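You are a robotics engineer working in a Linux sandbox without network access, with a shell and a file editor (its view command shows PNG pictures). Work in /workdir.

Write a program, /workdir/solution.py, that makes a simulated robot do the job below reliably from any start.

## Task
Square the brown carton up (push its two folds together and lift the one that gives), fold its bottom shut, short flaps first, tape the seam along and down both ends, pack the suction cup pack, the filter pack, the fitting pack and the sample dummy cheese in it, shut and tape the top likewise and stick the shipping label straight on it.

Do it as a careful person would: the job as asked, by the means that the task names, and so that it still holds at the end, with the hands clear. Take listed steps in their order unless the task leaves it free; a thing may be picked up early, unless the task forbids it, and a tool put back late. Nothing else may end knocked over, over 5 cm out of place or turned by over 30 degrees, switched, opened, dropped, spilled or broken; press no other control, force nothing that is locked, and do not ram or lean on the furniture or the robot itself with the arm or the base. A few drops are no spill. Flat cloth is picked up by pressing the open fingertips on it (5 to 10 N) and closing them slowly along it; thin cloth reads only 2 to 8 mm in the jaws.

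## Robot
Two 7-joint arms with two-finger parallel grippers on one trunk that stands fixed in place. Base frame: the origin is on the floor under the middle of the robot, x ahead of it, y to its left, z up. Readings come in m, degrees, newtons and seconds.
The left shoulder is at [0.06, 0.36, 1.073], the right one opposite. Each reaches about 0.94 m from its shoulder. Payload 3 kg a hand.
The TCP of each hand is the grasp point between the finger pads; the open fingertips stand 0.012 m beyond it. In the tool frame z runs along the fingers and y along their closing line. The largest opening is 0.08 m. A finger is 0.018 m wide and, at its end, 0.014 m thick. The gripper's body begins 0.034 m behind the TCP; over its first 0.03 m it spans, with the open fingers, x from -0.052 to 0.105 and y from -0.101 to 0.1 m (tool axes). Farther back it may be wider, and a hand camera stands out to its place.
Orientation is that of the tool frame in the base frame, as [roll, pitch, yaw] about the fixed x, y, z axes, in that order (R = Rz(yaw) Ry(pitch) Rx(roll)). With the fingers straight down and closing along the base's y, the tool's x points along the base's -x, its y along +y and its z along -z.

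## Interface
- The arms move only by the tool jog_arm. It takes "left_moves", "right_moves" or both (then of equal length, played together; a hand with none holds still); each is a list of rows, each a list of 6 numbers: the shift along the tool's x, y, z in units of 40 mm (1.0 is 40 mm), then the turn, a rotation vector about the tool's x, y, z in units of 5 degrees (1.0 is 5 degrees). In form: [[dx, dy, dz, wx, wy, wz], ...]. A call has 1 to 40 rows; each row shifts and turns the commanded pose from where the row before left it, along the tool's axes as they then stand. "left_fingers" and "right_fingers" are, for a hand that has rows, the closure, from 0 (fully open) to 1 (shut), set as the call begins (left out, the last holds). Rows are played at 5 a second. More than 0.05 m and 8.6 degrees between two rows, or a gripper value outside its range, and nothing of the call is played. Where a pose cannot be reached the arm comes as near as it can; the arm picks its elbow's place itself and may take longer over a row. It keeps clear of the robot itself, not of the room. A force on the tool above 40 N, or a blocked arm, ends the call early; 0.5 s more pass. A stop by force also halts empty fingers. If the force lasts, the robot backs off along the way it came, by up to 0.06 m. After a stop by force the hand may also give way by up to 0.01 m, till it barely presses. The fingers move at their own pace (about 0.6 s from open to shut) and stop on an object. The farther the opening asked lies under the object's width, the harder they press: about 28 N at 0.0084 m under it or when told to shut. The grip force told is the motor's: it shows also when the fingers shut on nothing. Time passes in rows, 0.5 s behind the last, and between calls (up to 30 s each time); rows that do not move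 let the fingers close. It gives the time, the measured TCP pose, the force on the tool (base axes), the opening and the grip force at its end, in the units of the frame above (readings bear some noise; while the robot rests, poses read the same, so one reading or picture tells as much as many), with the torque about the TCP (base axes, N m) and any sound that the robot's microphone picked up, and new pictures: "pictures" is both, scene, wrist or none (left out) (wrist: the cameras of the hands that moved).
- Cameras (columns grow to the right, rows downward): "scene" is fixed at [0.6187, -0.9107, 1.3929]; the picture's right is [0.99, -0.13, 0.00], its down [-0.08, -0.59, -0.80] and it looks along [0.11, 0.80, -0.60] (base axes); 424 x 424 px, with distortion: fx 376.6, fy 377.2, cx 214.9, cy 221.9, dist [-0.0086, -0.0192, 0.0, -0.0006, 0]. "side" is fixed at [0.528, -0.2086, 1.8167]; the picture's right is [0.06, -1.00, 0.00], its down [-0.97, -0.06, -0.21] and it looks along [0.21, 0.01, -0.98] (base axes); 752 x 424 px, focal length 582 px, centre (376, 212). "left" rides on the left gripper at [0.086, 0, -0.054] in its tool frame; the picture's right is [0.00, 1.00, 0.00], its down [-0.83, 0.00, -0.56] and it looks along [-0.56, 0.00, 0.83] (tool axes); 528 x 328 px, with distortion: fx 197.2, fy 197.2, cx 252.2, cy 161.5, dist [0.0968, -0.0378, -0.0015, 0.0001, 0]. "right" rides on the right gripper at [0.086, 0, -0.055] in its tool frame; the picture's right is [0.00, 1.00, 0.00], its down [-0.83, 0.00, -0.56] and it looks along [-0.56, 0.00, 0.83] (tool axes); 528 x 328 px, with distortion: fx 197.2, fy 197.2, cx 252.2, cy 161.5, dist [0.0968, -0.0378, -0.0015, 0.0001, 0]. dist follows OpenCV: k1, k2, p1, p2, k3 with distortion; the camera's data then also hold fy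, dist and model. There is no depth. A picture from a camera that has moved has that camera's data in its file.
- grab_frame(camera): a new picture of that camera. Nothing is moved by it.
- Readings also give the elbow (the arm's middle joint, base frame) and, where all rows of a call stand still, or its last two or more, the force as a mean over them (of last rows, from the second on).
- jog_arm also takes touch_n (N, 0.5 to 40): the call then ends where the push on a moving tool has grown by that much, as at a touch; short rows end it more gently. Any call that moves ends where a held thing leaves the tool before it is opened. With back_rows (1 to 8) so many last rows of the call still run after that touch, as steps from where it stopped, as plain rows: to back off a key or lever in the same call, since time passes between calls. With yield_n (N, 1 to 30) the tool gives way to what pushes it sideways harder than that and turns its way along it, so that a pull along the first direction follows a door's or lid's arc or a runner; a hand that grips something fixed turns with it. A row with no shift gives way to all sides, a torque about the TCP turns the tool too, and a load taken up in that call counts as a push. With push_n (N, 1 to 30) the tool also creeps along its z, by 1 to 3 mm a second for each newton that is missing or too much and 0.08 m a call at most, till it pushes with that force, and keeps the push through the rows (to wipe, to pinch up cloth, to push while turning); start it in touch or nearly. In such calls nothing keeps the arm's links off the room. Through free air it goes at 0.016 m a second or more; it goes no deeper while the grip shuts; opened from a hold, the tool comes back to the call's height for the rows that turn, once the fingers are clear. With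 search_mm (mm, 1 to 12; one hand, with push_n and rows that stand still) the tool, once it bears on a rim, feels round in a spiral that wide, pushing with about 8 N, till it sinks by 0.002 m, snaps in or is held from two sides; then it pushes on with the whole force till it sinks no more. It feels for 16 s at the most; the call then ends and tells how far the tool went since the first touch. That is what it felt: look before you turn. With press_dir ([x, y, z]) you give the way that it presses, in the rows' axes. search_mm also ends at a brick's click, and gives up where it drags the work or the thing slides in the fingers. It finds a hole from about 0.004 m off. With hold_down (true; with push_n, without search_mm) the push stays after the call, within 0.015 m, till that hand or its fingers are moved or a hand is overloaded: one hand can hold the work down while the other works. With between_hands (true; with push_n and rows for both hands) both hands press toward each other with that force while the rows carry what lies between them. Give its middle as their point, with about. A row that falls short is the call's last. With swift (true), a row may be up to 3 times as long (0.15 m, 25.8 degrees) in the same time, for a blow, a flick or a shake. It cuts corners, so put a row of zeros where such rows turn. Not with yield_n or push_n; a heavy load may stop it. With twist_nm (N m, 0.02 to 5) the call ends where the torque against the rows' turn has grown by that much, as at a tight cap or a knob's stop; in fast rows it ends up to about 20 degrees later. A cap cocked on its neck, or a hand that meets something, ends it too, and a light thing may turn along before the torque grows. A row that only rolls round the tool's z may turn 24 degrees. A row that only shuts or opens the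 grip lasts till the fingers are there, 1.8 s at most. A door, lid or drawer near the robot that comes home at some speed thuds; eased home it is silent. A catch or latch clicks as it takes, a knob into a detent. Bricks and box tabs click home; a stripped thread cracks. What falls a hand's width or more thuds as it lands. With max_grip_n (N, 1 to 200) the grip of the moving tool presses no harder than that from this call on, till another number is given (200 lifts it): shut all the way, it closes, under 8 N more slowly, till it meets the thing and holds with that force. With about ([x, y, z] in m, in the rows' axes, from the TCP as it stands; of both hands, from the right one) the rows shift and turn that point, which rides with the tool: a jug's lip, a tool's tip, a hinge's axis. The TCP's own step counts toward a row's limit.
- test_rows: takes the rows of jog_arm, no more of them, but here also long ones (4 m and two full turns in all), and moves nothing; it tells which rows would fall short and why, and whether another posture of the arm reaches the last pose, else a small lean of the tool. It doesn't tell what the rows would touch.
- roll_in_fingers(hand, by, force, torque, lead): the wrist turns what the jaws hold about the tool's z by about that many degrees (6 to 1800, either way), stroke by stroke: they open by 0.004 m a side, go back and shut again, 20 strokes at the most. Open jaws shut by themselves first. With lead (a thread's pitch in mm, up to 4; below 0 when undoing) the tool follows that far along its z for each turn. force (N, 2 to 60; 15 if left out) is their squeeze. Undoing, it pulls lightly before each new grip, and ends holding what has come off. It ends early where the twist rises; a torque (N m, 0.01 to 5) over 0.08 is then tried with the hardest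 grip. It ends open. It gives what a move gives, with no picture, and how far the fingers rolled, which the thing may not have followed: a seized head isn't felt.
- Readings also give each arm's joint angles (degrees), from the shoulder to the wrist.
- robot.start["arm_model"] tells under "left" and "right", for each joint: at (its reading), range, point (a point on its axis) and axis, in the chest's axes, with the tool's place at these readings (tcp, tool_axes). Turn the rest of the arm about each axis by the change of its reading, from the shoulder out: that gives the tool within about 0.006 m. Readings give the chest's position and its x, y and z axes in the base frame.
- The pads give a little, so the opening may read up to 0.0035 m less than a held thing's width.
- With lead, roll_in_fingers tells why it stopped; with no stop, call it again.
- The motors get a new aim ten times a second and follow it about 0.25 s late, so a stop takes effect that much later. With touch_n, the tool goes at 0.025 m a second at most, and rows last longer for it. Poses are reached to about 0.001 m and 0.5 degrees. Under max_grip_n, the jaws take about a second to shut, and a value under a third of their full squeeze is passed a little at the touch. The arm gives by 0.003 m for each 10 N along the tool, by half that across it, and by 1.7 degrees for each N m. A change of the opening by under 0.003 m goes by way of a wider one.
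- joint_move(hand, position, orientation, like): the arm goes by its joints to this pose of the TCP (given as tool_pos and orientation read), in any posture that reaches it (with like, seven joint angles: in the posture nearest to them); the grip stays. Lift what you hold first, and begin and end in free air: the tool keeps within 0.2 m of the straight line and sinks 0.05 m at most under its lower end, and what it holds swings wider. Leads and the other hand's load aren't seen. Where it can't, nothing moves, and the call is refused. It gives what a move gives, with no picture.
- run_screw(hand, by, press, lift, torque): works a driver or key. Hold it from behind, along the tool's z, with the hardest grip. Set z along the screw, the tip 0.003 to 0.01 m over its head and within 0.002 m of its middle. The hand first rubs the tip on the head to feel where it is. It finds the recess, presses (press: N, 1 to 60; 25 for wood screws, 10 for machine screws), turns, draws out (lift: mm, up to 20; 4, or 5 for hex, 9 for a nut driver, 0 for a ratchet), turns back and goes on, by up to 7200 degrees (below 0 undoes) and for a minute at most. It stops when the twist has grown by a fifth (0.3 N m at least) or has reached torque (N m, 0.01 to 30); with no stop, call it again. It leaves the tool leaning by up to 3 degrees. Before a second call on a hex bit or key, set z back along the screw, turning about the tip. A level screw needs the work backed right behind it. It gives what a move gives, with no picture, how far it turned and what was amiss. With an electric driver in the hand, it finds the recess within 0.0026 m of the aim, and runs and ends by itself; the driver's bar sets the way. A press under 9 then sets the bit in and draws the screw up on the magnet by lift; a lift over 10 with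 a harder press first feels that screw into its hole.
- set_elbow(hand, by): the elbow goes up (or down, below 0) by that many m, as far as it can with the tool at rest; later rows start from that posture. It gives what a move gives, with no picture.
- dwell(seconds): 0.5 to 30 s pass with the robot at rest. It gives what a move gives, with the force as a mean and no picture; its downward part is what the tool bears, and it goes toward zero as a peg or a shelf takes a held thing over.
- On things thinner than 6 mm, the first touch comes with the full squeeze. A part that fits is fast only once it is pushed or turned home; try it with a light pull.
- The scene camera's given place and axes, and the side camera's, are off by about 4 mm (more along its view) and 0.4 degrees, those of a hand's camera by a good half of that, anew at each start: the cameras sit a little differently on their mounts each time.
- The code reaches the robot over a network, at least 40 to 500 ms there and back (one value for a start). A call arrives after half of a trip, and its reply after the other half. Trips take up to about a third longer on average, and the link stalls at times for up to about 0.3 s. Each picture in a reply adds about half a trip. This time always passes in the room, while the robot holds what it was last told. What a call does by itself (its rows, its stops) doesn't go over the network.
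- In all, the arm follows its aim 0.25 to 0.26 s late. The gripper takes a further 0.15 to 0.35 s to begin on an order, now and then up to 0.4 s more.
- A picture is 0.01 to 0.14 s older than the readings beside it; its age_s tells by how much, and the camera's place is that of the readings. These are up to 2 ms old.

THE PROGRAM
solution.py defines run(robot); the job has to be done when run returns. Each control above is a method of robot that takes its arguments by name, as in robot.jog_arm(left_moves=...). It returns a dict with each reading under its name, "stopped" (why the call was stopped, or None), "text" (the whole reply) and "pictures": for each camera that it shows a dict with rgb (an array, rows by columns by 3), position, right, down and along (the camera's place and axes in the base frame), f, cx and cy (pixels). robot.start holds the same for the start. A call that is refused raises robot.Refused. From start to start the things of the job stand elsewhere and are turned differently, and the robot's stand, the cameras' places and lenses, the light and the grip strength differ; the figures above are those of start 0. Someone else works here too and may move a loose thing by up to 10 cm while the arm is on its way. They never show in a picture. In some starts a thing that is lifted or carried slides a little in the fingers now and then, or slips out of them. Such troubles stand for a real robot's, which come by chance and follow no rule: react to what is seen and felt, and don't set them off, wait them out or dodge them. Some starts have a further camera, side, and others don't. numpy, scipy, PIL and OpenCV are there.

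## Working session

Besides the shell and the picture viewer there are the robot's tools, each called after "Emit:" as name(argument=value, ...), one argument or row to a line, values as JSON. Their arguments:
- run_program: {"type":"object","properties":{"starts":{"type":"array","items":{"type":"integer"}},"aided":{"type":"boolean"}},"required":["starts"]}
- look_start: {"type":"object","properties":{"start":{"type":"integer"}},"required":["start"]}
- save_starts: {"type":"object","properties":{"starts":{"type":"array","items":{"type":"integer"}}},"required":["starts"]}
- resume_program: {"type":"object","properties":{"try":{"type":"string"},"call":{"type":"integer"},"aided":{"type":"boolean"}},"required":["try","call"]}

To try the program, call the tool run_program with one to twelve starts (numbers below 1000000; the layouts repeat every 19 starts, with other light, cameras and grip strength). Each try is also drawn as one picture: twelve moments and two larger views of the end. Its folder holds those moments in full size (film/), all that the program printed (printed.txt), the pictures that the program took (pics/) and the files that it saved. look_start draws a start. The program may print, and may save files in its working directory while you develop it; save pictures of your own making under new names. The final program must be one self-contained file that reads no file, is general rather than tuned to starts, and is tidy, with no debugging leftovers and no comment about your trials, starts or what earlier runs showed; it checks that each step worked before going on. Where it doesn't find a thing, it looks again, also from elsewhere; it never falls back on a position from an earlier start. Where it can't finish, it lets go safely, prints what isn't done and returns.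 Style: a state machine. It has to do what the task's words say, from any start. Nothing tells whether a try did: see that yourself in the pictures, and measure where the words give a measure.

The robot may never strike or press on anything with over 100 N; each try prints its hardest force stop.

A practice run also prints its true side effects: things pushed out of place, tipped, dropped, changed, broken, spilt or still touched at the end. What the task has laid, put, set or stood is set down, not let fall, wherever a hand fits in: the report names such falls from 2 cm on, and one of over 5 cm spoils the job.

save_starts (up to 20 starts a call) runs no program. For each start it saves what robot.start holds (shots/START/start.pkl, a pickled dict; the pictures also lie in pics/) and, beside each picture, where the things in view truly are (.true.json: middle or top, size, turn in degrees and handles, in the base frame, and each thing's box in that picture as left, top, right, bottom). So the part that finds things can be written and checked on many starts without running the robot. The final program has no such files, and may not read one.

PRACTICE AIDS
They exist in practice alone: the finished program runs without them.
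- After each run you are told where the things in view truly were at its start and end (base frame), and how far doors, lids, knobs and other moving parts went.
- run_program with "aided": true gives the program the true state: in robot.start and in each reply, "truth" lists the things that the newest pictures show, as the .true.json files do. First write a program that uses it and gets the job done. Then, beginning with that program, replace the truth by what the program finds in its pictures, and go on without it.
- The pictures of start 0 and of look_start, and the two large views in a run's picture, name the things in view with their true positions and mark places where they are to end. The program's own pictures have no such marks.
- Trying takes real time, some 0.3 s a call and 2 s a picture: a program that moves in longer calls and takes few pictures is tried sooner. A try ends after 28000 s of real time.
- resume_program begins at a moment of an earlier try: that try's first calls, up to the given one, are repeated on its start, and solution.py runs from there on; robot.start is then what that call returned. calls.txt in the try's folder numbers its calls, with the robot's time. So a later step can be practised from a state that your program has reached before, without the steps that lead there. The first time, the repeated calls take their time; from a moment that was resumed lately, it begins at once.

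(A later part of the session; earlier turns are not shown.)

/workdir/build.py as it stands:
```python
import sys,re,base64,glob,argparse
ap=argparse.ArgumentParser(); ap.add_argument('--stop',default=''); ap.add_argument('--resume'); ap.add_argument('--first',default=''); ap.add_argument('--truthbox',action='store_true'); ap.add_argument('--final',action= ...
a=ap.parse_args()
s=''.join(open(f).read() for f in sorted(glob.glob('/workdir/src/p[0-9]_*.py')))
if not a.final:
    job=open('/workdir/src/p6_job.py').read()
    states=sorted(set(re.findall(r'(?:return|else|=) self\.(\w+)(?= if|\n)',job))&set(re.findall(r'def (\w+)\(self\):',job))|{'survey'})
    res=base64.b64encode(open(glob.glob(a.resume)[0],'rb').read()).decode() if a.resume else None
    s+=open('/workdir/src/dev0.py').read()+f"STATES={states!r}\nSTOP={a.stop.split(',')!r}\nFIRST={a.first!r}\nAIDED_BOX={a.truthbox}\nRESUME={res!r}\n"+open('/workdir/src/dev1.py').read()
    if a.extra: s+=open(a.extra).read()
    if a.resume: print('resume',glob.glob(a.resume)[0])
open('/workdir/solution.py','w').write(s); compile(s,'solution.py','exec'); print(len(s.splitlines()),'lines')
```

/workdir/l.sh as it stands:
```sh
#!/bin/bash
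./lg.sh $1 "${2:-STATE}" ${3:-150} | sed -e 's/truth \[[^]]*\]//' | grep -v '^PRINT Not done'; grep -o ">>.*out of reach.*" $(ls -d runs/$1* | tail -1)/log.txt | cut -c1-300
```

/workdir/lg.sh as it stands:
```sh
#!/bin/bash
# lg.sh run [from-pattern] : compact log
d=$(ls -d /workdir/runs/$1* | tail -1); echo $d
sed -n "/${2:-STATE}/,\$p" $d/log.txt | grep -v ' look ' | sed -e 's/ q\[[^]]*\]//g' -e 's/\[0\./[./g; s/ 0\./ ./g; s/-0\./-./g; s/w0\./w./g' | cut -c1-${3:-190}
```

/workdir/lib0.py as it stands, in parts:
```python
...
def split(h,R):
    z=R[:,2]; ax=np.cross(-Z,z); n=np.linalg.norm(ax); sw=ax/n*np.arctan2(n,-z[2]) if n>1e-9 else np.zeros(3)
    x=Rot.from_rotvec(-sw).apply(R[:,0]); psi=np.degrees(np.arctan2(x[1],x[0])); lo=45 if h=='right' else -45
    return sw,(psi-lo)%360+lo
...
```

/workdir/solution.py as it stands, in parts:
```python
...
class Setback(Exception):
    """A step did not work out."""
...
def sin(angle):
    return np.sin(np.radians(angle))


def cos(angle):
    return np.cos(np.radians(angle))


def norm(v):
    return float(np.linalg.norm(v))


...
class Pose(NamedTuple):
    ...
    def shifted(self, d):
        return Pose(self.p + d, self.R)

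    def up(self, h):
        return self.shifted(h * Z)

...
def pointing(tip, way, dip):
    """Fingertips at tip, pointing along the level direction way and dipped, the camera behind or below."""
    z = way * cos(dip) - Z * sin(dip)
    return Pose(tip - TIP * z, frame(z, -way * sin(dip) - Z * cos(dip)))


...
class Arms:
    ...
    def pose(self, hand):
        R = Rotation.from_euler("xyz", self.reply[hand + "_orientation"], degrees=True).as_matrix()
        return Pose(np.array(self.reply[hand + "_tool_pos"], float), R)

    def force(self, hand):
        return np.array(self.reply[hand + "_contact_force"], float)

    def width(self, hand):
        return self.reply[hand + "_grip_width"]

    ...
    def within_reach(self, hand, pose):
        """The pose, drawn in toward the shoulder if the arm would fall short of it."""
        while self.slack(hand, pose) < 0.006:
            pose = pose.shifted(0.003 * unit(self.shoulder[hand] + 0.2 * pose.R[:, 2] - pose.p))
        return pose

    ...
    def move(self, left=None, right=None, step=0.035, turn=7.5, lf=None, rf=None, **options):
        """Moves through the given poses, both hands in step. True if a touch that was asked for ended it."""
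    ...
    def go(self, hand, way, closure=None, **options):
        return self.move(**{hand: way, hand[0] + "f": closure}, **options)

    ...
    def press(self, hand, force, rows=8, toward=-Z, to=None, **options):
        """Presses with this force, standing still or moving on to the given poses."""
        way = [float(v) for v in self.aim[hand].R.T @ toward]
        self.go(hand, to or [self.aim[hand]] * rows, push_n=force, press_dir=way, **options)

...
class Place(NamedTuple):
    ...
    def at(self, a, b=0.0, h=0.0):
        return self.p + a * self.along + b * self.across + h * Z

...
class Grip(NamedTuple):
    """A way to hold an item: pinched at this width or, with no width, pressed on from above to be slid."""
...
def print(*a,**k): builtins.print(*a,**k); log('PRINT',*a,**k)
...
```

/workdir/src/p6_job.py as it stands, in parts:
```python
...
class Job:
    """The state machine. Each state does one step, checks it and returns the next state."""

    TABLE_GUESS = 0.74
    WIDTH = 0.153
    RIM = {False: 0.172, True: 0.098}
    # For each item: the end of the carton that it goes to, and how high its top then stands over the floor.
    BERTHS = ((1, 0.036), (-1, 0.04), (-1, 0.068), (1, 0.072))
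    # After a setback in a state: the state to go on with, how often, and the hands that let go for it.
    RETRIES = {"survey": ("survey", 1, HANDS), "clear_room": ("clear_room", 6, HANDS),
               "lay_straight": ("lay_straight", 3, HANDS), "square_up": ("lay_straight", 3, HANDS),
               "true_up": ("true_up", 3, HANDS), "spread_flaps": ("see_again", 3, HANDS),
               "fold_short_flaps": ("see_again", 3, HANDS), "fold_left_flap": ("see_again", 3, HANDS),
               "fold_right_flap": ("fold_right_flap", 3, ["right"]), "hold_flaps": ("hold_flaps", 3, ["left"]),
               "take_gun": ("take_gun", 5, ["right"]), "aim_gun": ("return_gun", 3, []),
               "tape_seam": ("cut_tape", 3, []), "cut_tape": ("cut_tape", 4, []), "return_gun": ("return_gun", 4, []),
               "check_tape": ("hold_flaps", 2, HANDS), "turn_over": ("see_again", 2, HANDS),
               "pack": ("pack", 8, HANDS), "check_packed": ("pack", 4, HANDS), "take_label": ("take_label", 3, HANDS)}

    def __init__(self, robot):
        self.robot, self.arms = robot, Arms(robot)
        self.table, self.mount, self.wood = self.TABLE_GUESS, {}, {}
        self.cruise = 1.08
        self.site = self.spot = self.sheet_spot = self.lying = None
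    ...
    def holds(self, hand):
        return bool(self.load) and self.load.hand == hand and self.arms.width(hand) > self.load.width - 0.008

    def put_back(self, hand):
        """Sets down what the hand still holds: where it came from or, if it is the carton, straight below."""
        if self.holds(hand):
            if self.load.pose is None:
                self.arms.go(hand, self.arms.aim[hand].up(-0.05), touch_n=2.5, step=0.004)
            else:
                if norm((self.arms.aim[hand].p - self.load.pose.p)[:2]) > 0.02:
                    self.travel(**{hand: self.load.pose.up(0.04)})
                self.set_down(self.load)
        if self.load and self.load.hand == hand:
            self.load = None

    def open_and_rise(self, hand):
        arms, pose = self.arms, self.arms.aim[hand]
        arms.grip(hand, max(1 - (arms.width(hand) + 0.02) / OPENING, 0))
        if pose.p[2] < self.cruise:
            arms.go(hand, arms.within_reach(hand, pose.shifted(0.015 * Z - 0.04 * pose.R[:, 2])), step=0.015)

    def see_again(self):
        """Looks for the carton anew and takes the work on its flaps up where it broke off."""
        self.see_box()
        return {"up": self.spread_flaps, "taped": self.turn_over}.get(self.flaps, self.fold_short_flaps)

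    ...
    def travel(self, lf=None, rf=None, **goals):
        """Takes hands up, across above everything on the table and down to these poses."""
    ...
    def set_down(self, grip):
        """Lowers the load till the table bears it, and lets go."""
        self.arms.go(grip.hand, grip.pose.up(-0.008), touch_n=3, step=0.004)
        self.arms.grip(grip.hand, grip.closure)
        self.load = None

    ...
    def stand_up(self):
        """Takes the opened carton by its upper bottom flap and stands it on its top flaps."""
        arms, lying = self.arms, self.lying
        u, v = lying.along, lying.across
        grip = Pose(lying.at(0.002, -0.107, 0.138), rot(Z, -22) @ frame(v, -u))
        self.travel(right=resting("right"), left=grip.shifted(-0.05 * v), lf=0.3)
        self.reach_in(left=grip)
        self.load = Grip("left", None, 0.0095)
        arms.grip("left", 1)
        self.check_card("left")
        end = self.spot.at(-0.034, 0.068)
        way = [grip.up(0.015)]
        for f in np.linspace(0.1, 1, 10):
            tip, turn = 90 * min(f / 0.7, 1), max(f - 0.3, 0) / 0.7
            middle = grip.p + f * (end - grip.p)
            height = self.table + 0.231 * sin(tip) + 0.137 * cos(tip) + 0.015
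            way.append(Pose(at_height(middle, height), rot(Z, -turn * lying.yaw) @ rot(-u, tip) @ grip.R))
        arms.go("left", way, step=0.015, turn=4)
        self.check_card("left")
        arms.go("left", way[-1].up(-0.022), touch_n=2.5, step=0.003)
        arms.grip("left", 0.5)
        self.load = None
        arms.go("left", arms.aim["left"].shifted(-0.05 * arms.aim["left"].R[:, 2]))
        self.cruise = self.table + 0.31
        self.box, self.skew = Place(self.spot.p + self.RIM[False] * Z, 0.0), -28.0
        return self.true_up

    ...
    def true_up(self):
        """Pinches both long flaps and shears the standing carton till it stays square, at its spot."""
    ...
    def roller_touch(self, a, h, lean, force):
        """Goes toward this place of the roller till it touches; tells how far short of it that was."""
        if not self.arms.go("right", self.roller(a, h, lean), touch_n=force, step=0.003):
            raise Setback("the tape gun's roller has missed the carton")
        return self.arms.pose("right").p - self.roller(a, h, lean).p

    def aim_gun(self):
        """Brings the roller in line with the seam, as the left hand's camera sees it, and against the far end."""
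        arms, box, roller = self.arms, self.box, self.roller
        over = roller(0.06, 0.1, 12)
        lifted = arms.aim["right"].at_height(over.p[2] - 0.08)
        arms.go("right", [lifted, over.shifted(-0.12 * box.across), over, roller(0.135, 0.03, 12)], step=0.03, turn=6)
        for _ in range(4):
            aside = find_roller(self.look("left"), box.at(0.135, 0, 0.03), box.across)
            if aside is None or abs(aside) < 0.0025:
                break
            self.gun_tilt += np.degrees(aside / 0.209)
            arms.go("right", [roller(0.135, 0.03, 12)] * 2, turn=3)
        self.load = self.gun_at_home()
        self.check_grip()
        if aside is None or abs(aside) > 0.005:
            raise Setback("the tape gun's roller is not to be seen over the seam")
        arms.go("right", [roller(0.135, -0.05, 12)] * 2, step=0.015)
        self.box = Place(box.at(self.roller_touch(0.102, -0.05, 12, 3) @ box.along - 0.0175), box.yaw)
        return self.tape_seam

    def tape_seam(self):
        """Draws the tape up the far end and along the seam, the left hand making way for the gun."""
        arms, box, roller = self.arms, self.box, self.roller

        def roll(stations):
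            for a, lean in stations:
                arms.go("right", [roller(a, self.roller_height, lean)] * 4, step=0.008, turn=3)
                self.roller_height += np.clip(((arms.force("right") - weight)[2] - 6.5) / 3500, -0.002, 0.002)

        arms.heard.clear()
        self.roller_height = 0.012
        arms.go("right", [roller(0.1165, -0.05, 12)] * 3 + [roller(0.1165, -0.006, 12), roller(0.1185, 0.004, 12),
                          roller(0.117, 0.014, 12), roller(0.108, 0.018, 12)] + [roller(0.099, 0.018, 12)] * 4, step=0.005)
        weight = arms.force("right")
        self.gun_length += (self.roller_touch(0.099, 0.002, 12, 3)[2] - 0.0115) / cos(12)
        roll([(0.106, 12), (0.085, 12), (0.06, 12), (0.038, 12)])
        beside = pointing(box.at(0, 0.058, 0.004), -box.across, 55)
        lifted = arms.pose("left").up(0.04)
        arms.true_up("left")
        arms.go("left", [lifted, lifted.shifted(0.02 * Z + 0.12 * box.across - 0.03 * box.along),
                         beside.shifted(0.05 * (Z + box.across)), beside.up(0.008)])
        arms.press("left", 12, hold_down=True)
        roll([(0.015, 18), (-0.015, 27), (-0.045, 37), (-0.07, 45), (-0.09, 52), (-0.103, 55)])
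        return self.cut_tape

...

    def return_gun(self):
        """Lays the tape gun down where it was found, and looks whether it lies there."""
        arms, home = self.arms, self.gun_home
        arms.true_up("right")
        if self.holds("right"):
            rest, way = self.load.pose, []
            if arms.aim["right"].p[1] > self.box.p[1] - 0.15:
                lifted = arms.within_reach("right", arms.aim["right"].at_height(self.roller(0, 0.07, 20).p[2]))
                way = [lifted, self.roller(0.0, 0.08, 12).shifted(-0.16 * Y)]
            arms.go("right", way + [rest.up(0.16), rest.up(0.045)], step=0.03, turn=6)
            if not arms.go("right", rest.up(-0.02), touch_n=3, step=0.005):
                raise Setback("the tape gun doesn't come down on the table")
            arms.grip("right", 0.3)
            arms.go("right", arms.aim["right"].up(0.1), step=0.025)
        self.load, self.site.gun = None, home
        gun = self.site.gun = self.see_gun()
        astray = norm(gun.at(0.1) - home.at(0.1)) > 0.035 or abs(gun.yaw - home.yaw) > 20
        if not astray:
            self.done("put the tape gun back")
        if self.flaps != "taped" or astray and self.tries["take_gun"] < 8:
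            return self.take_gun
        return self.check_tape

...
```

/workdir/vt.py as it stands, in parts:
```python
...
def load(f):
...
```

```bash
cd /workdir; ./l.sh 043 "STATE tape_seam" 170 | head -52; sed -n '/STATE tape_seam_top/,$p' runs/045*/log.txt | cut -c1-190 | tail -24
```

```text
/workdir/runs/043_start2
STATE tape_seam call 83 t=253
# 84 tape_seam:1348 t=262 R[.770 -.210 1.196] F[-0 -0 -4] w.0218
# 85 tape_seam:1348 t=263 R[.816 -.210 1.153] F[1 -0 -3] w.0218
    roller -.0145 tilt 41.0 88
# 87 tape_seam:1354 t=265 R[.817 -.209 1.153] F[0 0 -4] w.0218
    roller .0005 tilt 37.024933957226345 91
# 89 tape_seam:1357 t=268 R[.816 -.208 1.075] F[-0 0 -4] w.0218
# 90 touch:1338 t=270 R[.799 -.209 1.075] F[1 -1 -4] w.0217 >>heard: rip STOP touch
# 91 tape_seam:1361 t=275 R[.780 -.207 1.141] F[0 0 -4] w.0221 >>heard: rip, rip
# 92 touch:1338 t=277 R[.780 -.206 1.135] F[-0 0 -3] w.0221 >>heard: rip STOP touch
# 93 tape_seam:1366 t=278 R[.786 -.208 1.135] F[-0 1 -1] w.0221
# 94 bearing:1343 t=280 R[.785 -.208 1.135] F[-0 0 0] w.0221
# 95 tape_seam:1366 t=281 R[.765 -.208 1.135] F[1 1 4] w.0221
# 96 bearing:1343 t=282 R[.765 -.208 1.135] F[0 -0 3] w.0221
# 97 tape_seam:1366 t=284 R[.739 -.208 1.135] F[2 -1 6] w.0221 >>heard: rip
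# 98 bearing:1343 t=286 R[.739 -.208 1.135] F[1 0 4] w.0221
# 99 tape_seam:1366 t=287 R[.716 -.209 1.135] F[2 1 3] w.0221 >>heard: rip
# 100 bearing:1343 t=289 R[.716 -.209 1.135] F[2 1 5] w.0221
# 101 tape_seam:1371 t=294 L[.691 -.142 .929] F[-1 1 7] w.0564
# 102 tape_seam:1373 t=296 L[.691 -.143 .929] F[-2 2 13] w.0564
# 103 tape_seam:1375 t=298 R[.671 -.209 1.132] F[1 0 4] w.0221 >>heard: rip, rip
# 104 bearing:1343 t=300 R[.670 -.209 1.132] F[0 0 2] w.0221
# 105 tape_seam:1375 t=303 R[.609 -.211 1.123] F[0 -1 4] w.0221 >>heard: rip
# 106 bearing:1343 t=304 R[.609 -.211 1.123] F[1 1 3] w.0221
# 107 tape_seam:1375 t=307 R[.545 -.210 1.109] F[-0 0 2] w.0221 >>heard: rip, rip
# 108 bearing:1343 t=308 R[.545 -.211 1.109] F[1 1 2] w.0221
# 109 tape_seam:1375 t=311 R[.498 -.213 1.096] F[-1 0 -1] w.0221 >>heard: rip, rip
# 110 bearing:1343 t=312 R[.498 -.213 1.096] F[-0 0 -1] w.0221
# 111 tape_seam:1375 t=315 R[.458 -.212 1.077] F[1 0 2] w.0218 >>heard: rip
# 112 bearing:1343 t=316 R[.457 -.212 1.077] F[-0 1 3] w.0218
# 113 tape_seam:1375 t=318 R[.436 -.213 1.069] F[-1 0 2] w.0218
# 114 bearing:1343 t=319 R[.436 -.213 1.069] F[-0 1 1] w.0218
# 116 tape_seam:1379 t=324 R[.412 -.213 1.028] F[-0 0 -4] w.0220
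# 117 touch:1338 t=325 R[.423 -.213 1.028] F[-0 -0 -4] w.0221 STOP touch
# 118 tape_seam:1382 t=329 R[.424 -.215 1.000] F[-3 -0 -3] w.0224 >>heard: rip
# 119 tape_seam:1388 t=331 R[.443 -.215 1.017] F[-2 2 -3] w.0225
# 120 tape_seam:1388 t=333 R[.461 -.214 1.030] F[-2 1 -4] w.0225 >>heard: snap
# 121 tape_seam:1392 t=335 R[.421 -.214 1.030] F[-0 0 -5] w.0225
# 122 tape_seam:1394 t=336 L[.689 -.123 .970] F[-0 -0 -0] w.0564
STATE return_gun call 122 t=336
# 123 return_gun:1401 t=344 R[.686 -.614 .808] F[-1 0 -3] w.0223
# 124 return_gun:1403 t=347 R[.684 -.615 .769] F[1 -1 -3] w.0221 STOP touch
# 125 return_gun:1405 t=349 R[.684 -.614 .769] F[-1 -1 -1] w.0558
# 126 return_gun:1407 t=351 R[.685 -.614 .870] F[1 -1 -1] w.0558
# 127 travel:939 t=357 L[.662 .160 1.081] F[-1 -1 -0] w.0564 R[.662 -.601 1.082] F[-1 -0 0] w.0558
# 128 travel:939 t=358 R[.664 -.599 1.082] F[-0 -0 0] w.0798
    find gun (array([ .6584, -.6172,  .7398]), np.float64(9.7), .78) ([[.657, -.619, .769]], 10.0)
STATE check_tape call 129 t=358
# 130 travel:939 t=363 R[.694 -.209 1.093] F[-0 -0 0] w.0798
    truebox [ .6935 -.211   .9118] yaw 1.0 skew -1.5 | [.693, -.288, .864] yaw 1.0 tilt 90 bb=90 bt=0 bw=92 fb=90 ft=2 lb=90 lw=88 rb=90 rw=88
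STATE turn_over call 131 t=363
# 281 tape_seam:1373 t=772 L[0.696 -0.144 0.855] F[-2 5 10] w0.0560 q[19 59 23 72 18 36 -75]
# 282 tape_seam:1375 t=774 R[0.677 -0.213 1.058] F[1 -0 2] w0.0215 q[-4 11 8 115 63 54 46] >>heard: rip
# 283 bearing:1343 t=776 R[0.677 -0.213 1.058] F[2 -1 2] w0.0215 q[-4 11 8 115 63 54 46]
# 284 tape_seam:1375 t=779 R[0.614 -0.214 1.050] F[0 -1 -1] w0.0215 q[-3 0 9 130 74 49 30] >>heard: rip, rip
# 285 bearing:1343 t=780 R[0.614 -0.214 1.050] F[-1 -0 -0] w0.0215 q[-3 0 9 130 74 49 30]
# 286 tape_seam:1375 t=783 R[0.552 -0.214 1.036] F[-1 -0 2] w0.0215 q[-2 -9 9 144 89 46 10] >>heard: rip
# 287 bearing:1343 t=784 R[0.552 -0.214 1.036] F[0 0 2] w0.0215 q[-2 -10 9 144 90 46 10]
# 288 tape_seam:1375 t=787 R[0.501 -0.213 1.021] F[0 0 1] w0.0215 q[-0 -17 9 154 100 46 -4] >>heard: rip, rip
# 289 bearing:1343 t=788 R[0.501 -0.213 1.021] F[0 -1 2] w0.0215 q[-0 -16 9 154 100 46 -4]
# 290 tape_seam:1375 t=791 R[0.462 -0.214 1.004] F[0 1 0] w0.0215 q[0 -22 9 163 111 47 -19] >>heard: rip
# 291 bearing:1343 t=792 R[0.462 -0.214 1.004] F[0 -1 1] w0.0215 q[0 -22 9 163 111 48 -19]
# 292 tape_seam:1375 t=794 R[0.440 -0.213 0.996] F[0 -1 2] w0.0215 q[1 -24 9 167 115 49 -24]
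# 293 bearing:1343 t=795 R[0.440 -0.213 0.996] F[-1 -0 3] w0.0215 q[1 -24 9 167 115 49 -24]
# 294 look left ['g', 'tape_seam']
# 295 tape_seam:1379 t=800 R[0.416 -0.213 0.953] F[1 -0 -4] w0.0215 q[1 -20 9 170 120 52 -32]
# 296 touch:1338 t=802 R[0.428 -0.214 0.952] F[-1 -1 -5] w0.0219 q[0 -17 9 168 119 52 -32] >>heard: rip STOP touch
# 297 tape_seam:1382 t=806 R[0.430 -0.213 0.926] F[-3 -0 -4] w0.0221 q[-1 -10 9 167 122 54 -39] >>heard: rip, rip, snap, rip
# 298 tape_seam:1392 t=807 R[0.390 -0.213 0.926] F[-0 0 -4] w0.0221 q[11 -17 -2 174 124 52 -42]
# 299 tape_seam:1394 t=808 L[0.694 -0.127 0.896] F[-0 -0 -0] w0.0560 q[16 52 24 77 19 37 -74]
STATE return_gun_top call 299 t=808
# 300 return_gun:1401 t=812 R[0.391 -0.385 1.025] F[-0 -1 -4] w0.0220 q[58 -76 -82 146 165 -33 -131] >>right hand out of reach, approached as far as the arm can: row 11 (row 11: joint 5, 6 a
PRINT return_gun: a pose was out of reach
PRINT Not done: shut and tape its top; stick the label on
END t=812 calls 300
```

```bash
cd /workdir; python3 - <<'E'
p='src/p6_job.py'; s=open(p).read()
def rep(a,b):
    global s
    assert s.count(a)==1,(s.count(a),a); s=s.replace(a,b)
rep("self.arms.width(hand) > self.load.width - 0.008","self.arms.width(hand) > 0.6 * self.load.width")
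rep('Grip("left", None, 0.0095)','Grip("left", None, 0.003)')
rep('''        if self.holds(hand):
            if self.load.pose is None:
                self.arms.go(hand, self.arms.aim[hand].up(-0.05), touch_n=2.5, step=0.004)
            else:
                if norm((self.arms.aim[hand].p - self.load.pose.p)[:2]) > 0.02:
                    self.travel(**{hand: self.load.pose.up(0.04)})
                self.set_down(self.load)
''','''        arms, pose = self.arms, self.arms.aim[hand]
        if self.holds(hand) and self.load.pose is None:
            arms.go(hand, pose.up(-0.05), touch_n=2.5, step=0.004)
        elif self.holds(hand):
            if norm((pose.p - self.load.pose.p)[:2]) > 0.02:
                arms.go(hand, arms.within_reach(hand, pose.up(0.1)))
                self.travel(**{hand: self.load.pose.up(0.04)})
            self.set_down(self.load)
''')
old=s[s.index("    def tape_seam(self):"):s.index("    def return_gun(self):")]
new='''    def roll(self, stations):
        """Rolls along the seam through these (place, lean), keeping the roller's push steady."""
        for a, lean in stations:
            self.arms.go("right", [self.roller(a, self.roller_height, lean)] * 4, step=0.008, turn=3)
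            push = self.arms.force("right")[2] + self.GUN_WEIGHT
            self.roller_height += np.clip((push - 6.5) / 3500, -0.002, 0.002)

    def tape_runs(self):
        """Whether tape has been heard to unroll since it was last heard to snap."""
        return [sound for sound in self.arms.heard if sound in ("rip", "snap")][-1:] == ["rip"]

    def tape_far_half(self):
        """Draws the tape up the far end, round the edge and along the seam as far as the left hand allows."""
        way = [(0.1165, -0.05)] * 3 + [(0.1165, -0.006), (0.1185, 0.004), (0.117, 0.014), (0.108, 0.018), (0.099, 0.018)]
        self.arms.go("right", [self.roller(a, h, 12) for a, h in way], step=0.005)
        self.gun_length += (self.roller_touch(0.099, 0.002, 12, 3)[2] - 0.0115) / cos(12)
        self.roll([(0.106, 12), (0.085, 12), (0.06, 12), (0.038, 12)])
        return self.shift_hold

    def shift_hold(self):
        """The left hand makes way for the gun and holds its flap from the side."""
        arms, box = self.arms, self.box
        beside = pointing(box.at(0, 0.058, 0.004), -box.across, 55)
        arms.true_up("left")
        lifted = arms.aim["left"].up(0.04)
        arms.go("left", [lifted, lifted.shifted(0.02 * Z + 0.12 * box.across - 0.03 * box.along),
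                         beside.shifted(0.05 * (Z + box.across)), beside.up(0.008)])
        arms.press("left", 12, hold_down=True)
        return self.tape_near_half

    def tape_near_half(self):
        self.roll([(0.015, 18), (-0.015, 27), (-0.045, 37), (-0.07, 45), (-0.09, 52), (-0.103, 55)])
        return self.cut_tape

    def cut_tape(self):
        """Takes the tape round the near edge and down the near end, and tips the gun till its blade cuts."""
        arms, box, roller = self.arms, self.box, self.roller
        arc = [roller(-0.109 - 0.017 * sin(k), self.roller_height - 0.01 + 0.017 * cos(k), 55) for k in (20, 55, 90)]
        if arms.go("right", arc + [roller(-0.127, -0.012, 55)], touch_n=12, step=0.005):
            self.roller_height += 0.004
            raise Setback("the tape gun has caught on the carton's edge")
        wall = -0.106 + self.roller_touch(-0.106, -0.012, 55, 2) @ box.along + 0.0018
        arms.go("right", [roller(wall, -0.012, 55)] * 2 + [roller(wall, -0.058, 55)], step=0.005)
        for lean in (48, 42, 39):
            if self.tape_runs():
                away = max(0.0265 * cos(lean) - 0.013 * sin(lean) - 0.012, 0)
                arms.go("right", [roller(wall - away, -0.058, lean)] * 2, step=0.006, turn=3, touch_n=12)
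        arms.go("right", roller(wall - 0.028, -0.055, 43), step=0.01, turn=4)
        if self.tape_runs():
            arms.go("right", [roller(-0.145, 0.03, 50), roller(-0.112, 0.025, 55)], step=0.012)
            raise Setback("the tape was not heard to snap")
        self.flaps = "taped"
        arms.true_up("left")
        lifted = arms.aim["left"].shifted(0.06 * Z + 0.03 * box.across)
        arms.move(left=[lifted, lifted.shifted(0.06 * Z + 0.12 * box.across)],
                  right=[roller(-0.155, 0.0, 36), roller(-0.14, 0.06, 26)], step=0.025, turn=6)
        return self.return_gun

'''
s=s.replace(old,new)
rep("        return self.tape_seam\n","        self.roller_height = 0.012\n        return self.tape_far_half\n")
rep('''        arms.go("right", [roller(0.135, -0.05, 12)] * 2, step=0.015)
''','''        arms.go("right", [roller(0.135, -0.05, 12)] * 2, step=0.015)
        arms.heard.clear()
''')
rep('''               "tape_seam": ("cut_tape", 3, []), "cut_tape"''','''               "tape_far_half": ("shift_hold", 2, []), "shift_hold": ("tape_near_half", 2, []),
               "tape_near_half": ("cut_tape", 2, []),
               "cut_tape"''')
rep("    WIDTH = 0.153\n","    WIDTH = 0.153\n    GUN_WEIGHT = 4.0\n")
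open(p,'w').write(s)
E
python3 build.py; cat > /tmp/lint.py <<'E'
import ast,builtins,sys,re
src=open('/workdir/solution.py').read(); t=ast.parse(src)
names=set(dir(builtins))
for n in ast.walk(t):
    if isinstance(n,(ast.FunctionDef,ast.ClassDef)): names.add(n.name)
    if isinstance(n,ast.alias): names.add((n.asname or n.name).split('.')[0])
top={x.id for n in t.body if isinstance(n,ast.Assign) for g in n.targets for x in ast.walk(g) if isinstance(x,ast.Name)}
def check(f,outer):
    loc={a.arg for n in ast.walk(f) if isinstance(n,ast.arguments) for a in n.args+n.kwonlyargs+[x for x in (n.vararg,n.kwarg) if x]}
    loc|={n.id for n in ast.walk(f) if isinstance(n,ast.Name) and isinstance(n.ctx,ast.Store)}|{n.name for n in ast.walk(f) if isinstance(n,ast.ExceptHandler)}
    used={n.id for n in ast.walk(f) if isinstance(n,ast.Name) and isinstance(n.ctx,ast.Load)}
    for u in used-loc-outer: print('undefined',f.name,u)
    for u in loc-used-{'self','_',None}: print('unused',f.name,u)
for n in t.body:
    if isinstance(n,ast.FunctionDef): check(n,names|top)
    if isinstance(n,ast.ClassDef):
        attrs={m.name for m in n.body if isinstance(m,ast.FunctionDef)}|{x.id for m in n.body if isinstance(m,(ast.Assign,ast.AnnAssign)) for x in ast.walk(m) if isinstance(x,ast.Name)}|{x.attr for x in ast.walk(n) if isinstance(x,ast.Attribute) and isinstance(x.ctx,ast.Store)}
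        for m in n.body:
            if isinstance(m,ast.FunctionDef): check(m,names|top)
        for x in ast.walk(n):
            if isinstance(x,ast.Attribute) and isinstance(x.value,ast.Name) and x.value.id=='self' and x.attr not in attrs|{'_replace'}: print('noattr',n.name,x.attr)
for f in re.findall(r'def (\w+)',src):
    if len(re.findall(r'\b'+f+r'\b',src))<2 and f not in('__init__',): print('never used',f)
E
python3 - < /tmp/lint.py
```

```text
1948 lines
never used __getattr__
```

Emit:
run_program(
  starts=[23],
  aided=true,
)

```text
start 23: the program ran to its end; ended at 841 s after 327 calls; force stops 1, the hardest at 40 N; side effects: sp label is still touched; picture: runs/046_start23/film.png
truly, at the start (base frame, m): brown carton middle [0.765, -0.155, 0.742], turned -90.0 degrees; suction cup pack middle [0.804, 0.127, 0.758], turned -67.0 degrees; brown carton inside top [0.723, -0.155, 0.818], turned -90.0 degrees; filter pack middle [0.618, 0.145, 0.76], turned 139.0 degrees; fitting pack middle [0.732, 0.249, 0.754], turned -126.0 degrees; sample dummy cheese middle [0.737, 0.01, 0.758], turned -75.0 degrees; shipping label middle [0.92, 0.115, 0.815], turned -90.0 degrees; brown carton front bottom flap middle [0.679, -0.155, 0.742], turned to 0.0 degrees (shut 90.0, open 0.0); brown carton back bottom flap middle [0.679, -0.305, 0.751], turned to 0.0 degrees (shut 90.0, open 0.0); brown carton left bottom flap middle [0.683, -0.125, 0.748], turned to 0.0 degrees (shut 90.0, open 0.0); brown carton right bottom flap middle [0.683, -0.335, 0.744], turned to -0.0 degrees (shut 90.0, open 0.0); brown carton back wall middle [0.765, -0.305, 0.751], turned to 178.0 degrees (shut 90.0, open 0.0); brown carton left wall middle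 [0.765, -0.125, 0.748], turned to 2.0 degrees (shut 90.0, open 0.0); brown carton right wall middle [0.765, -0.335, 0.744], turned to 2.0 degrees (shut 90.0, open 0.0); brown carton left top flap middle [0.847, -0.125, 0.748], turned to 0.0 degrees (shut 90.0, open 0.0); brown carton front top flap middle [0.851, -0.155, 0.742], turned to 0.0 degrees (shut 90.0, open 0.0)
truly, at the end (base frame, m): brown carton middle [0.706, -0.286, 0.79], turned 179.0 degrees; suction cup pack middle [0.756, -0.209, 0.765], turned 178.0 degrees; brown carton inside top [0.708, -0.209, 0.748], turned 179.0 degrees; filter pack middle [0.674, -0.206, 0.767], turned 179.0 degrees; fitting pack middle [0.666, -0.206, 0.801], turned -1.0 degrees; sample dummy cheese middle [0.745, -0.206, 0.801], turned -23.0 degrees; shipping label middle [0.667, 0.182, 1.021], turned -45.0 degrees; blue tape gun middle [0.777, -0.612, 0.769], turned 18.0 degrees; label feeder middle [0.946, 0.115, 0.777], turned -90.0 degrees; brown carton back top flap middle [0.706, -0.171, 0.838], turned to 90.1 degrees (shut 90.0, open 0.0); brown carton front top flap middle [0.707, -0.248, 0.838], turned to 90.1 degrees (shut 90.0, open 0.0); brown carton back wall middle [0.707, -0.132, 0.79], turned to 91.2 degrees (shut 90.0, open 0.0)
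truly, parts that move: brown carton front bottom flap turns from 90 (shut) to 0 (open) degrees: 0 at the start, -108.4 to 90.3 on the way, 90 at the end; brown carton back bottom flap turns from 90 (shut) to 0 (open) degrees: 0 at the start, -109.7 to 90.3 on the way, 90 at the end; brown carton left bottom flap turns from 90 (shut) to 0 (open) degrees: 0 at the start, -4.4 to 110.3 on the way, 89.7 at the end; brown carton right bottom flap turns from 90 (shut) to 0 (open) degrees: -0 at the start, -2.2 to 108.6 on the way, 89.7 at the end; brown carton back wall turns from 90 (shut) to 0 (open) degrees: 178 at the start, 45 to 178 on the way, 91.2 at the end; brown carton left wall turns from 90 (shut) to 0 (open) degrees: 2 at the start, 2 to 135 on the way, 88.8 at the end; brown carton right wall turns from 90 (shut) to 0 (open) degrees: 2 at the start, 2 to 135 on the way, 88.8 at the end; brown carton left top flap turns from 90 (shut) to 0 (open) degrees: 0 at the start, 0 to 96.3 on the way, 89.8 at the end
stick_label: stopped in row 26 (right hand): the force on the tool passed its limit at 40 N (the readings are from after the stop) (hand on the other arm); the commanded pose is now the measured one
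Not done: stick the label on
```

```bash
cd /workdir; grep -v "^#" runs/046*/log.txt | cut -c1-170 | sed -e 's/\[0\.[0-9]*, -0\.[0-9]*, 0\.[0-9]*\] yaw [-0-9.]* tilt//' -e 's/truth \[[^]]*\]//'; sed -n '/STATE take_label/,$p' runs/046*/log.txt | cut -c1-170
```

```text
STATE survey call 0 t=0 23:30:56
    find brown carton at 0.766 -0.231 yaw -90 score 1.16 err 1.0 -1.0 mm 0.0 deg
    find suction cup pack at 0.805 0.127 yaw 113 score 0.76 err 1.0 0.0 mm 0.3 deg
    find filter pack at 0.619 0.145 yaw 138 score 0.63 err 1.0 -0.0 mm -0.7 deg
    find fitting pack at 0.732 0.243 yaw 53 score 0.68 err 0.0 -6.0 mm -0.7 deg
    find sample dummy cheese at 0.738 0.007 yaw 0 score 0.77 err 1.0 -3.0 mm -15.0 deg
    find gun (array([ 0.7047, -0.6209,  0.7398]), np.float64(10.1), 0.75) ([[0.705, -0.619, 0.769]], 10.0)
    find brown carton at 0.767 -0.231 yaw -90 score 1.16 err 2.0 -1.0 mm 0.0 deg
    find shipping label at 0.919 0.114 yaw 0 score 0.50 err -1.0 -1.0 mm 0.0 deg
STATE clear_room call 10 t=17 23:31:25
    find suction cup pack at 0.804 0.127 yaw 113 score 0.84 err -0.0 0.0 mm 0.3 deg
    find suction cup pack at 0.727 0.127 yaw 113 score 0.84 err 1.0 0.0 mm 0.3 deg
STATE clear_room call 20 t=47 23:32:15
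STATE lay_straight call 20 t=47 23:32:17
    find brown carton at 0.766 -0.231 yaw -90 score 1.21 err 1.0 -1.0 mm 0.0 deg
STATE lay_straight call 28 t=70 23:33:00
    find brown carton at 0.661 -0.277 yaw -91 score 1.16 err 1.0 -1.0 mm -0.7 deg
STATE square_up call 30 t=72 23:33:05
STATE stand_up call 37 t=99 23:33:55
STATE true_up call 45 t=125 23:34:45
    truebox [ 0.713  -0.2115  0.9118] yaw 0.0 skew -25.8 |  90 bb=0 bw=116 fb=0 ft=0 lb=0 lt=0 lw=64 rb=0 rw=64
    box [ 0.7168 -0.2112  0.9118] yaw 0.0 skew -25.7 score 0.64 up 0.02
     0.0 90 bb=0 bw=45 fb=-1 lb=-4 lt=0 lw=135 rb=-2 rt=0 rw=135
STATE true_up call 57 t=166 23:36:02
    truebox [ 0.691  -0.2105  0.9118] yaw 0.0 skew 1.0 |  90 bb=0 bt=1 bw=89 fb=0 ft=0 lb=-1 lw=91 rb=-2 rw=91
    box [ 0.6914 -0.2106  0.9118] yaw 0.0 skew 1.3 score 0.53 up 0.02
STATE spread_flaps call 60 t=174 23:36:12
STATE see_spread call 64 t=186 23:36:31
    truebox [ 0.6905 -0.209   0.9118] yaw 0.0 skew 0.0 |  90 bb=-55 bt=1 bw=90 fb=-54 ft=0 lb=-1 lw=90 rb=-1 rw=90
    box [ 0.703  -0.2092  0.9118] yaw -0.5 skew 1.3 score 0.63 spread 0.02
STATE fold_short_flaps call 67 t=193 23:36:41
     1.0 90 bb=-55 bw=92 fb=-54 lb=110 lt=0 lw=88 rb=109 rt=0 rw=88
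STATE fold_left_flap call 75 t=215 23:37:20
STATE fold_right_flap call 80 t=231 23:37:47
STATE hold_flaps call 84 t=242 23:38:11
    truebox [ 0.703  -0.202   0.9118] yaw 0.0 skew -1.1 |  90 bb=90 bt=1 bw=91 fb=90 ft=0 lb=90 lt=0 lw=89 rb=90
    box [ 0.704  -0.2018  0.9118] yaw 0.1 skew 1.3 score 0.53 shut 0.02
STATE take_gun call 89 t=253 23:38:36
    find gun (array([ 0.7054, -0.6202,  0.7398]), np.float64(9.7), 0.8) ([[0.705, -0.619, 0.769]], 10.0)
STATE aim_gun call 95 t=270 23:39:18
    roller -0.0035 tilt 41.0 89
    roller -0.0015 tilt 40.04050130002015 90
STATE tape_far_half call 101 t=283 23:39:58
STATE shift_hold call 107 t=296 23:40:33
STATE tape_near_half call 109 t=303 23:40:50
STATE cut_tape call 115 t=318 23:41:35
STATE return_gun call 122 t=334 23:42:18
    find gun (array([ 0.704 , -0.6233,  0.7398]), np.float64(9.3), 0.8) ([[0.703, -0.623, 0.769]], 9.0)
STATE check_tape call 128 t=350 23:42:53
    truebox [ 0.704  -0.204   0.9118] yaw 0.0 skew -1.2 |  90 bb=90 bt=0 bw=91 fb=90 ft=1 lb=90 lt=0 lw=89 rb=90
    box [ 0.7051 -0.2048  0.9118] yaw -0.5 skew 1.3 score 0.49 taped 0.02
    tape cover 1.0
STATE turn_over call 131 t=357 23:43:04
STATE see_again_top call 138 t=386 23:43:49
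    truebox [ 0.7045 -0.206   0.8378] yaw -1.0 skew 1.2 |  90 bb=90 bt=0 bw=91 fb=90 ft=1 lt=0 lw=89 rt=0 rw=89
    box [ 0.7075 -0.2052  0.8378] yaw -0.8 skew 0.9 score 0.58 up 0.02
STATE spread_flaps_top call 140 t=389 23:43:56
STATE see_spread_top call 144 t=401 23:44:14
    truebox [ 0.7035 -0.206   0.8378] yaw -1.0 skew 1.2 |  90 bb=90 bt=-53 bw=91 fb=90 ft=-55 lt=0 lw=89 rt=0 rw=89
    box [ 0.7065 -0.2068  0.8378] yaw -0.5 skew 0.9 score 0.63 spread 0.02
STATE pack_top call 147 t=408 23:44:25
    find suction cup pack at 0.727 0.127 yaw 113 score 0.82 err 1.0 0.0 mm 0.3 deg
    find suction cup pack at 0.695 0.084 yaw 122 score 0.83 err 0.0 -0.0 mm 0.7 deg
STATE pack_top call 160 t=433 23:45:11
    find suction cup pack at 0.695 0.085 yaw 122 score 0.84 err 0.0 1.0 mm 0.7 deg
STATE check_packed_top call 172 t=465 23:46:08
    truebox [ 0.704  -0.206   0.8378] yaw -1.0 skew 1.2 |  90 bb=90 bt=-53 bw=91 fb=90 ft=-55 lt=0 lw=89 rt=0 rw=89
    box [ 0.7069 -0.2072  0.8378] yaw -0.8 skew 0.9 score 0.63 spread 0.02
    find suction cup pack at 0.755 -0.206 yaw -2 score 0.84 err 0.9 -0.2 mm -0.7 deg
STATE pack_top call 174 t=466 23:46:13
    find filter pack at 0.618 0.145 yaw 138 score 0.74 err 0.0 -0.0 mm -0.7 deg
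STATE check_packed_top call 186 t=496 23:47:05
    truebox [ 0.7045 -0.206   0.8378] yaw -1.0 skew 1.2 |  90 bb=90 bt=-53 bw=91 fb=90 ft=-55 lt=0 lw=89 rt=0 rw=89
    box [ 0.7057 -0.2056  0.8378] yaw -0.5 skew 0.9 score 0.63 spread 0.02
    find filter pack at 0.674 -0.204 yaw -2 score 0.76 err 1.7 0.4 mm -1.7 deg
STATE pack_top call 188 t=498 23:47:10
    find fitting pack at 0.732 0.249 yaw 53 score 0.81 err 0.0 0.0 mm -0.7 deg
    find fitting pack at 0.661 0.145 yaw 47 score 0.79 err 1.0 0.0 mm 0.7 deg
STATE pack_top call 201 t=526 23:47:58
    find fitting pack at 0.660 0.144 yaw 47 score 0.82 err -0.0 -1.0 mm 0.7 deg
STATE check_packed_top call 213 t=559 23:49:00
    truebox [ 0.7045 -0.206   0.8378] yaw -1.0 skew 1.2 |  90 bb=90 bt=-53 bw=91 fb=90 ft=-55 lt=0 lw=89 rt=0 rw=89
    box [ 0.7061 -0.2052  0.8378] yaw -0.8 skew 0.9 score 0.62 spread 0.02
    find fitting pack at 0.665 -0.203 yaw 0 score 0.74 err 1.1 0.8 mm 0.0 deg
STATE pack_top call 215 t=560 23:49:04
    find sample dummy cheese at 0.737 0.010 yaw 0 score 0.77 err 0.0 0.0 mm -15.0 deg
    find sample dummy cheese at 0.720 0.036 yaw 0 score 0.76 err 0.0 1.0 mm -9.0 deg
STATE pack_top call 228 t=590 23:50:01
    find sample dummy cheese at 0.720 0.036 yaw 0 score 0.78 err 0.0 1.0 mm -9.0 deg
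STATE check_packed_top call 240 t=620 23:50:49
    truebox [ 0.7045 -0.206   0.8378] yaw -1.0 skew 1.2 |  90 bb=90 bt=-53 bw=91 fb=90 ft=-55 lt=0 lw=89 rt=0 rw=89
    box [ 0.7075 -0.2072  0.8378] yaw -0.8 skew 0.9 score 0.63 spread 0.02
    find sample dummy cheese at 0.743 -0.204 yaw 0 score 0.81 err 0.5 -1.2 mm 23.0 deg
STATE pack_top call 242 t=622 23:50:53
STATE fold_short_flaps_top call 242 t=622 23:50:53
     178.0 90 bt=-53 bw=91 ft=-55 lb=90 lt=94 lw=89 rb=90 rt=97 rw=89
STATE fold_left_flap_top call 250 t=650 23:51:45
STATE fold_right_flap_top call 255 t=665 23:52:15
STATE hold_flaps_top call 259 t=676 23:52:43
    truebox [ 0.706  -0.207   0.8378] yaw -2.0 skew 1.3 |  90 bb=90 bt=90 bw=91 fb=90 ft=90 lb=90 lt=90 rt=90 rw=89
    box [ 0.7075 -0.2062  0.8378] yaw -1.1 skew 0.9 score 0.53 shut 0.02
STATE take_gun_top call 264 t=688 23:53:16
    find gun (array([ 0.704 , -0.6233,  0.7398]), np.float64(9.3), 0.81) ([[0.703, -0.623, 0.769]], 9.0)
STATE aim_gun_top call 270 t=703 23:54:01
    roller -0.0445 tilt 41.0 78
    roller 0.0005 tilt 28.800659385970512 90
STATE tape_far_half_top call 276 t=717 23:54:58
STATE shift_hold_top call 282 t=731 23:55:44
STATE tape_near_half_top call 284 t=738 23:56:09
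STATE cut_tape_top call 290 t=752 23:57:06
STATE return_gun_top call 298 t=770 23:58:09
    find gun (array([ 0.6956, -0.6572,  0.7398]), np.float64(18.0), 0.81) ([[0.694, -0.657, 0.769]], 18.0)
STATE check_tape_top call 304 t=784 23:58:41
    truebox [ 0.7055 -0.209   0.8378] yaw -1.0 skew 1.2 |  90 bb=90 bt=90 bw=91 fb=90 ft=90 lt=90 lw=89 rt=90 rw=89
    box [ 0.7042 -0.2091  0.8378] yaw -1.3 skew 0.9 score 0.49 taped 0.02
    tape cover 1.0
STATE take_label_top call 307 t=791 23:58:51
    find shipping label at 0.920 0.114 yaw 0 score 0.59 err 0.0 -1.0 mm 0.0 deg
STATE stick_label_top call 315 t=808 23:59:25
PRINT stick_label: stopped in row 26 (right hand): the force on the tool passed its limit at 40 N (the readings are from after the stop) (hand on the other arm); the comm
PRINT Not done: stick the label on
END t=841 calls 327
STATE take_label_top call 307 t=791 23:58:51
# 308 travel:1086 t=794 R[0.661 -0.601 1.081] F[-0 -0 0] w0.0800 q[-20 27 0 77 -5 90 -20]
# 309 travel:1086 t=796 L[0.755 0.145 0.958] F[-1 0 -0] w0.0798 q[-0 57 33 52 -22 92 25]
# 310 look left ['take_label', 'look_from']
    find shipping label at 0.920 0.114 yaw 0 score 0.59 err 0.0 -1.0 mm 0.0 deg
# 311 travel:1086 t=801 L[0.832 0.113 0.821] F[-0 0 0] w0.0396 q[5 59 14 75 -111 19 20]
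# 312 reach_in:1104 t=803 L[0.865 0.114 0.822] F[-1 0 1] w0.0396 q[4 65 16 66 -102 18 8]
# 313 take_label:1743 t=805 L[0.865 0.113 0.831] F[-8 3 14] w0.0026 q[5 64 15 66 -103 18 10]
# 314 take_label:1744 t=808 L[0.826 0.114 0.891] F[0 1 1] w0.0003 q[4 49 15 83 -103 19 13]
# 315 look left ['g', 'take_label']
STATE stick_label_top call 315 t=808 23:59:25
# 316 travel:1086 t=812 L[0.653 -0.207 0.904] F[-0 0 2] w0.0002 q[29 54 28 74 -83 47 6]
# 317 look left ['g', 'stick_label']
# 318 stick_label:1769 t=813 L[0.652 -0.209 0.873] F[0 -0 -1] w0.0003 q[30 57 26 73 -84 46 8]
# 319 look left ['g', 'stick_label']
# 320 travel:1086 t=822 R[0.749 -0.210 0.933] F[4 -1 2] w0.0314 q[48 38 -40 100 31 40 -184] >>right hand out of reach, approached as far as the arm can: row 26 (row 26: t
PRINT stick_label: stopped in row 26 (right hand): the force on the tool passed its limit at 40 N (the readings are from after the stop) (hand on the other arm); the comm
# 321 open_and_rise:1069 t=823 R[0.749 -0.210 0.933] F[3 -1 2] w0.0518 q[48 37 -40 100 31 39 -185]
# 322 open_and_rise:1071 t=825 R[0.738 -0.209 0.986] F[-0 -0 1] w0.0518 q[53 32 -45 102 28 42 -182]
# 323 travel:1086 t=830 R[0.661 -0.600 1.083] F[-1 0 -0] w0.0518 q[25 51 -74 74 38 99 -43]
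# 324 stand_by:1100 t=833 R[0.663 -0.600 1.082] F[0 0 -1] w0.0518 q[-12 28 -11 76 -0 90 -22]
# 325 open_and_rise:1069 t=835 L[0.648 -0.209 0.869] F[0 -0 0] w0.0204 q[30 57 26 74 -85 45 9]
# 326 open_and_rise:1071 t=837 L[0.619 -0.208 0.904] F[0 0 0] w0.0204 q[29 50 28 81 -82 47 9]
# 327 travel:1086 t=841 L[0.664 0.179 1.084] F[-0 -0 -0] w0.0204 q[-13 29 37 80 -11 90 24]
PRINT Not done: stick the label on
END t=841 calls 327
```

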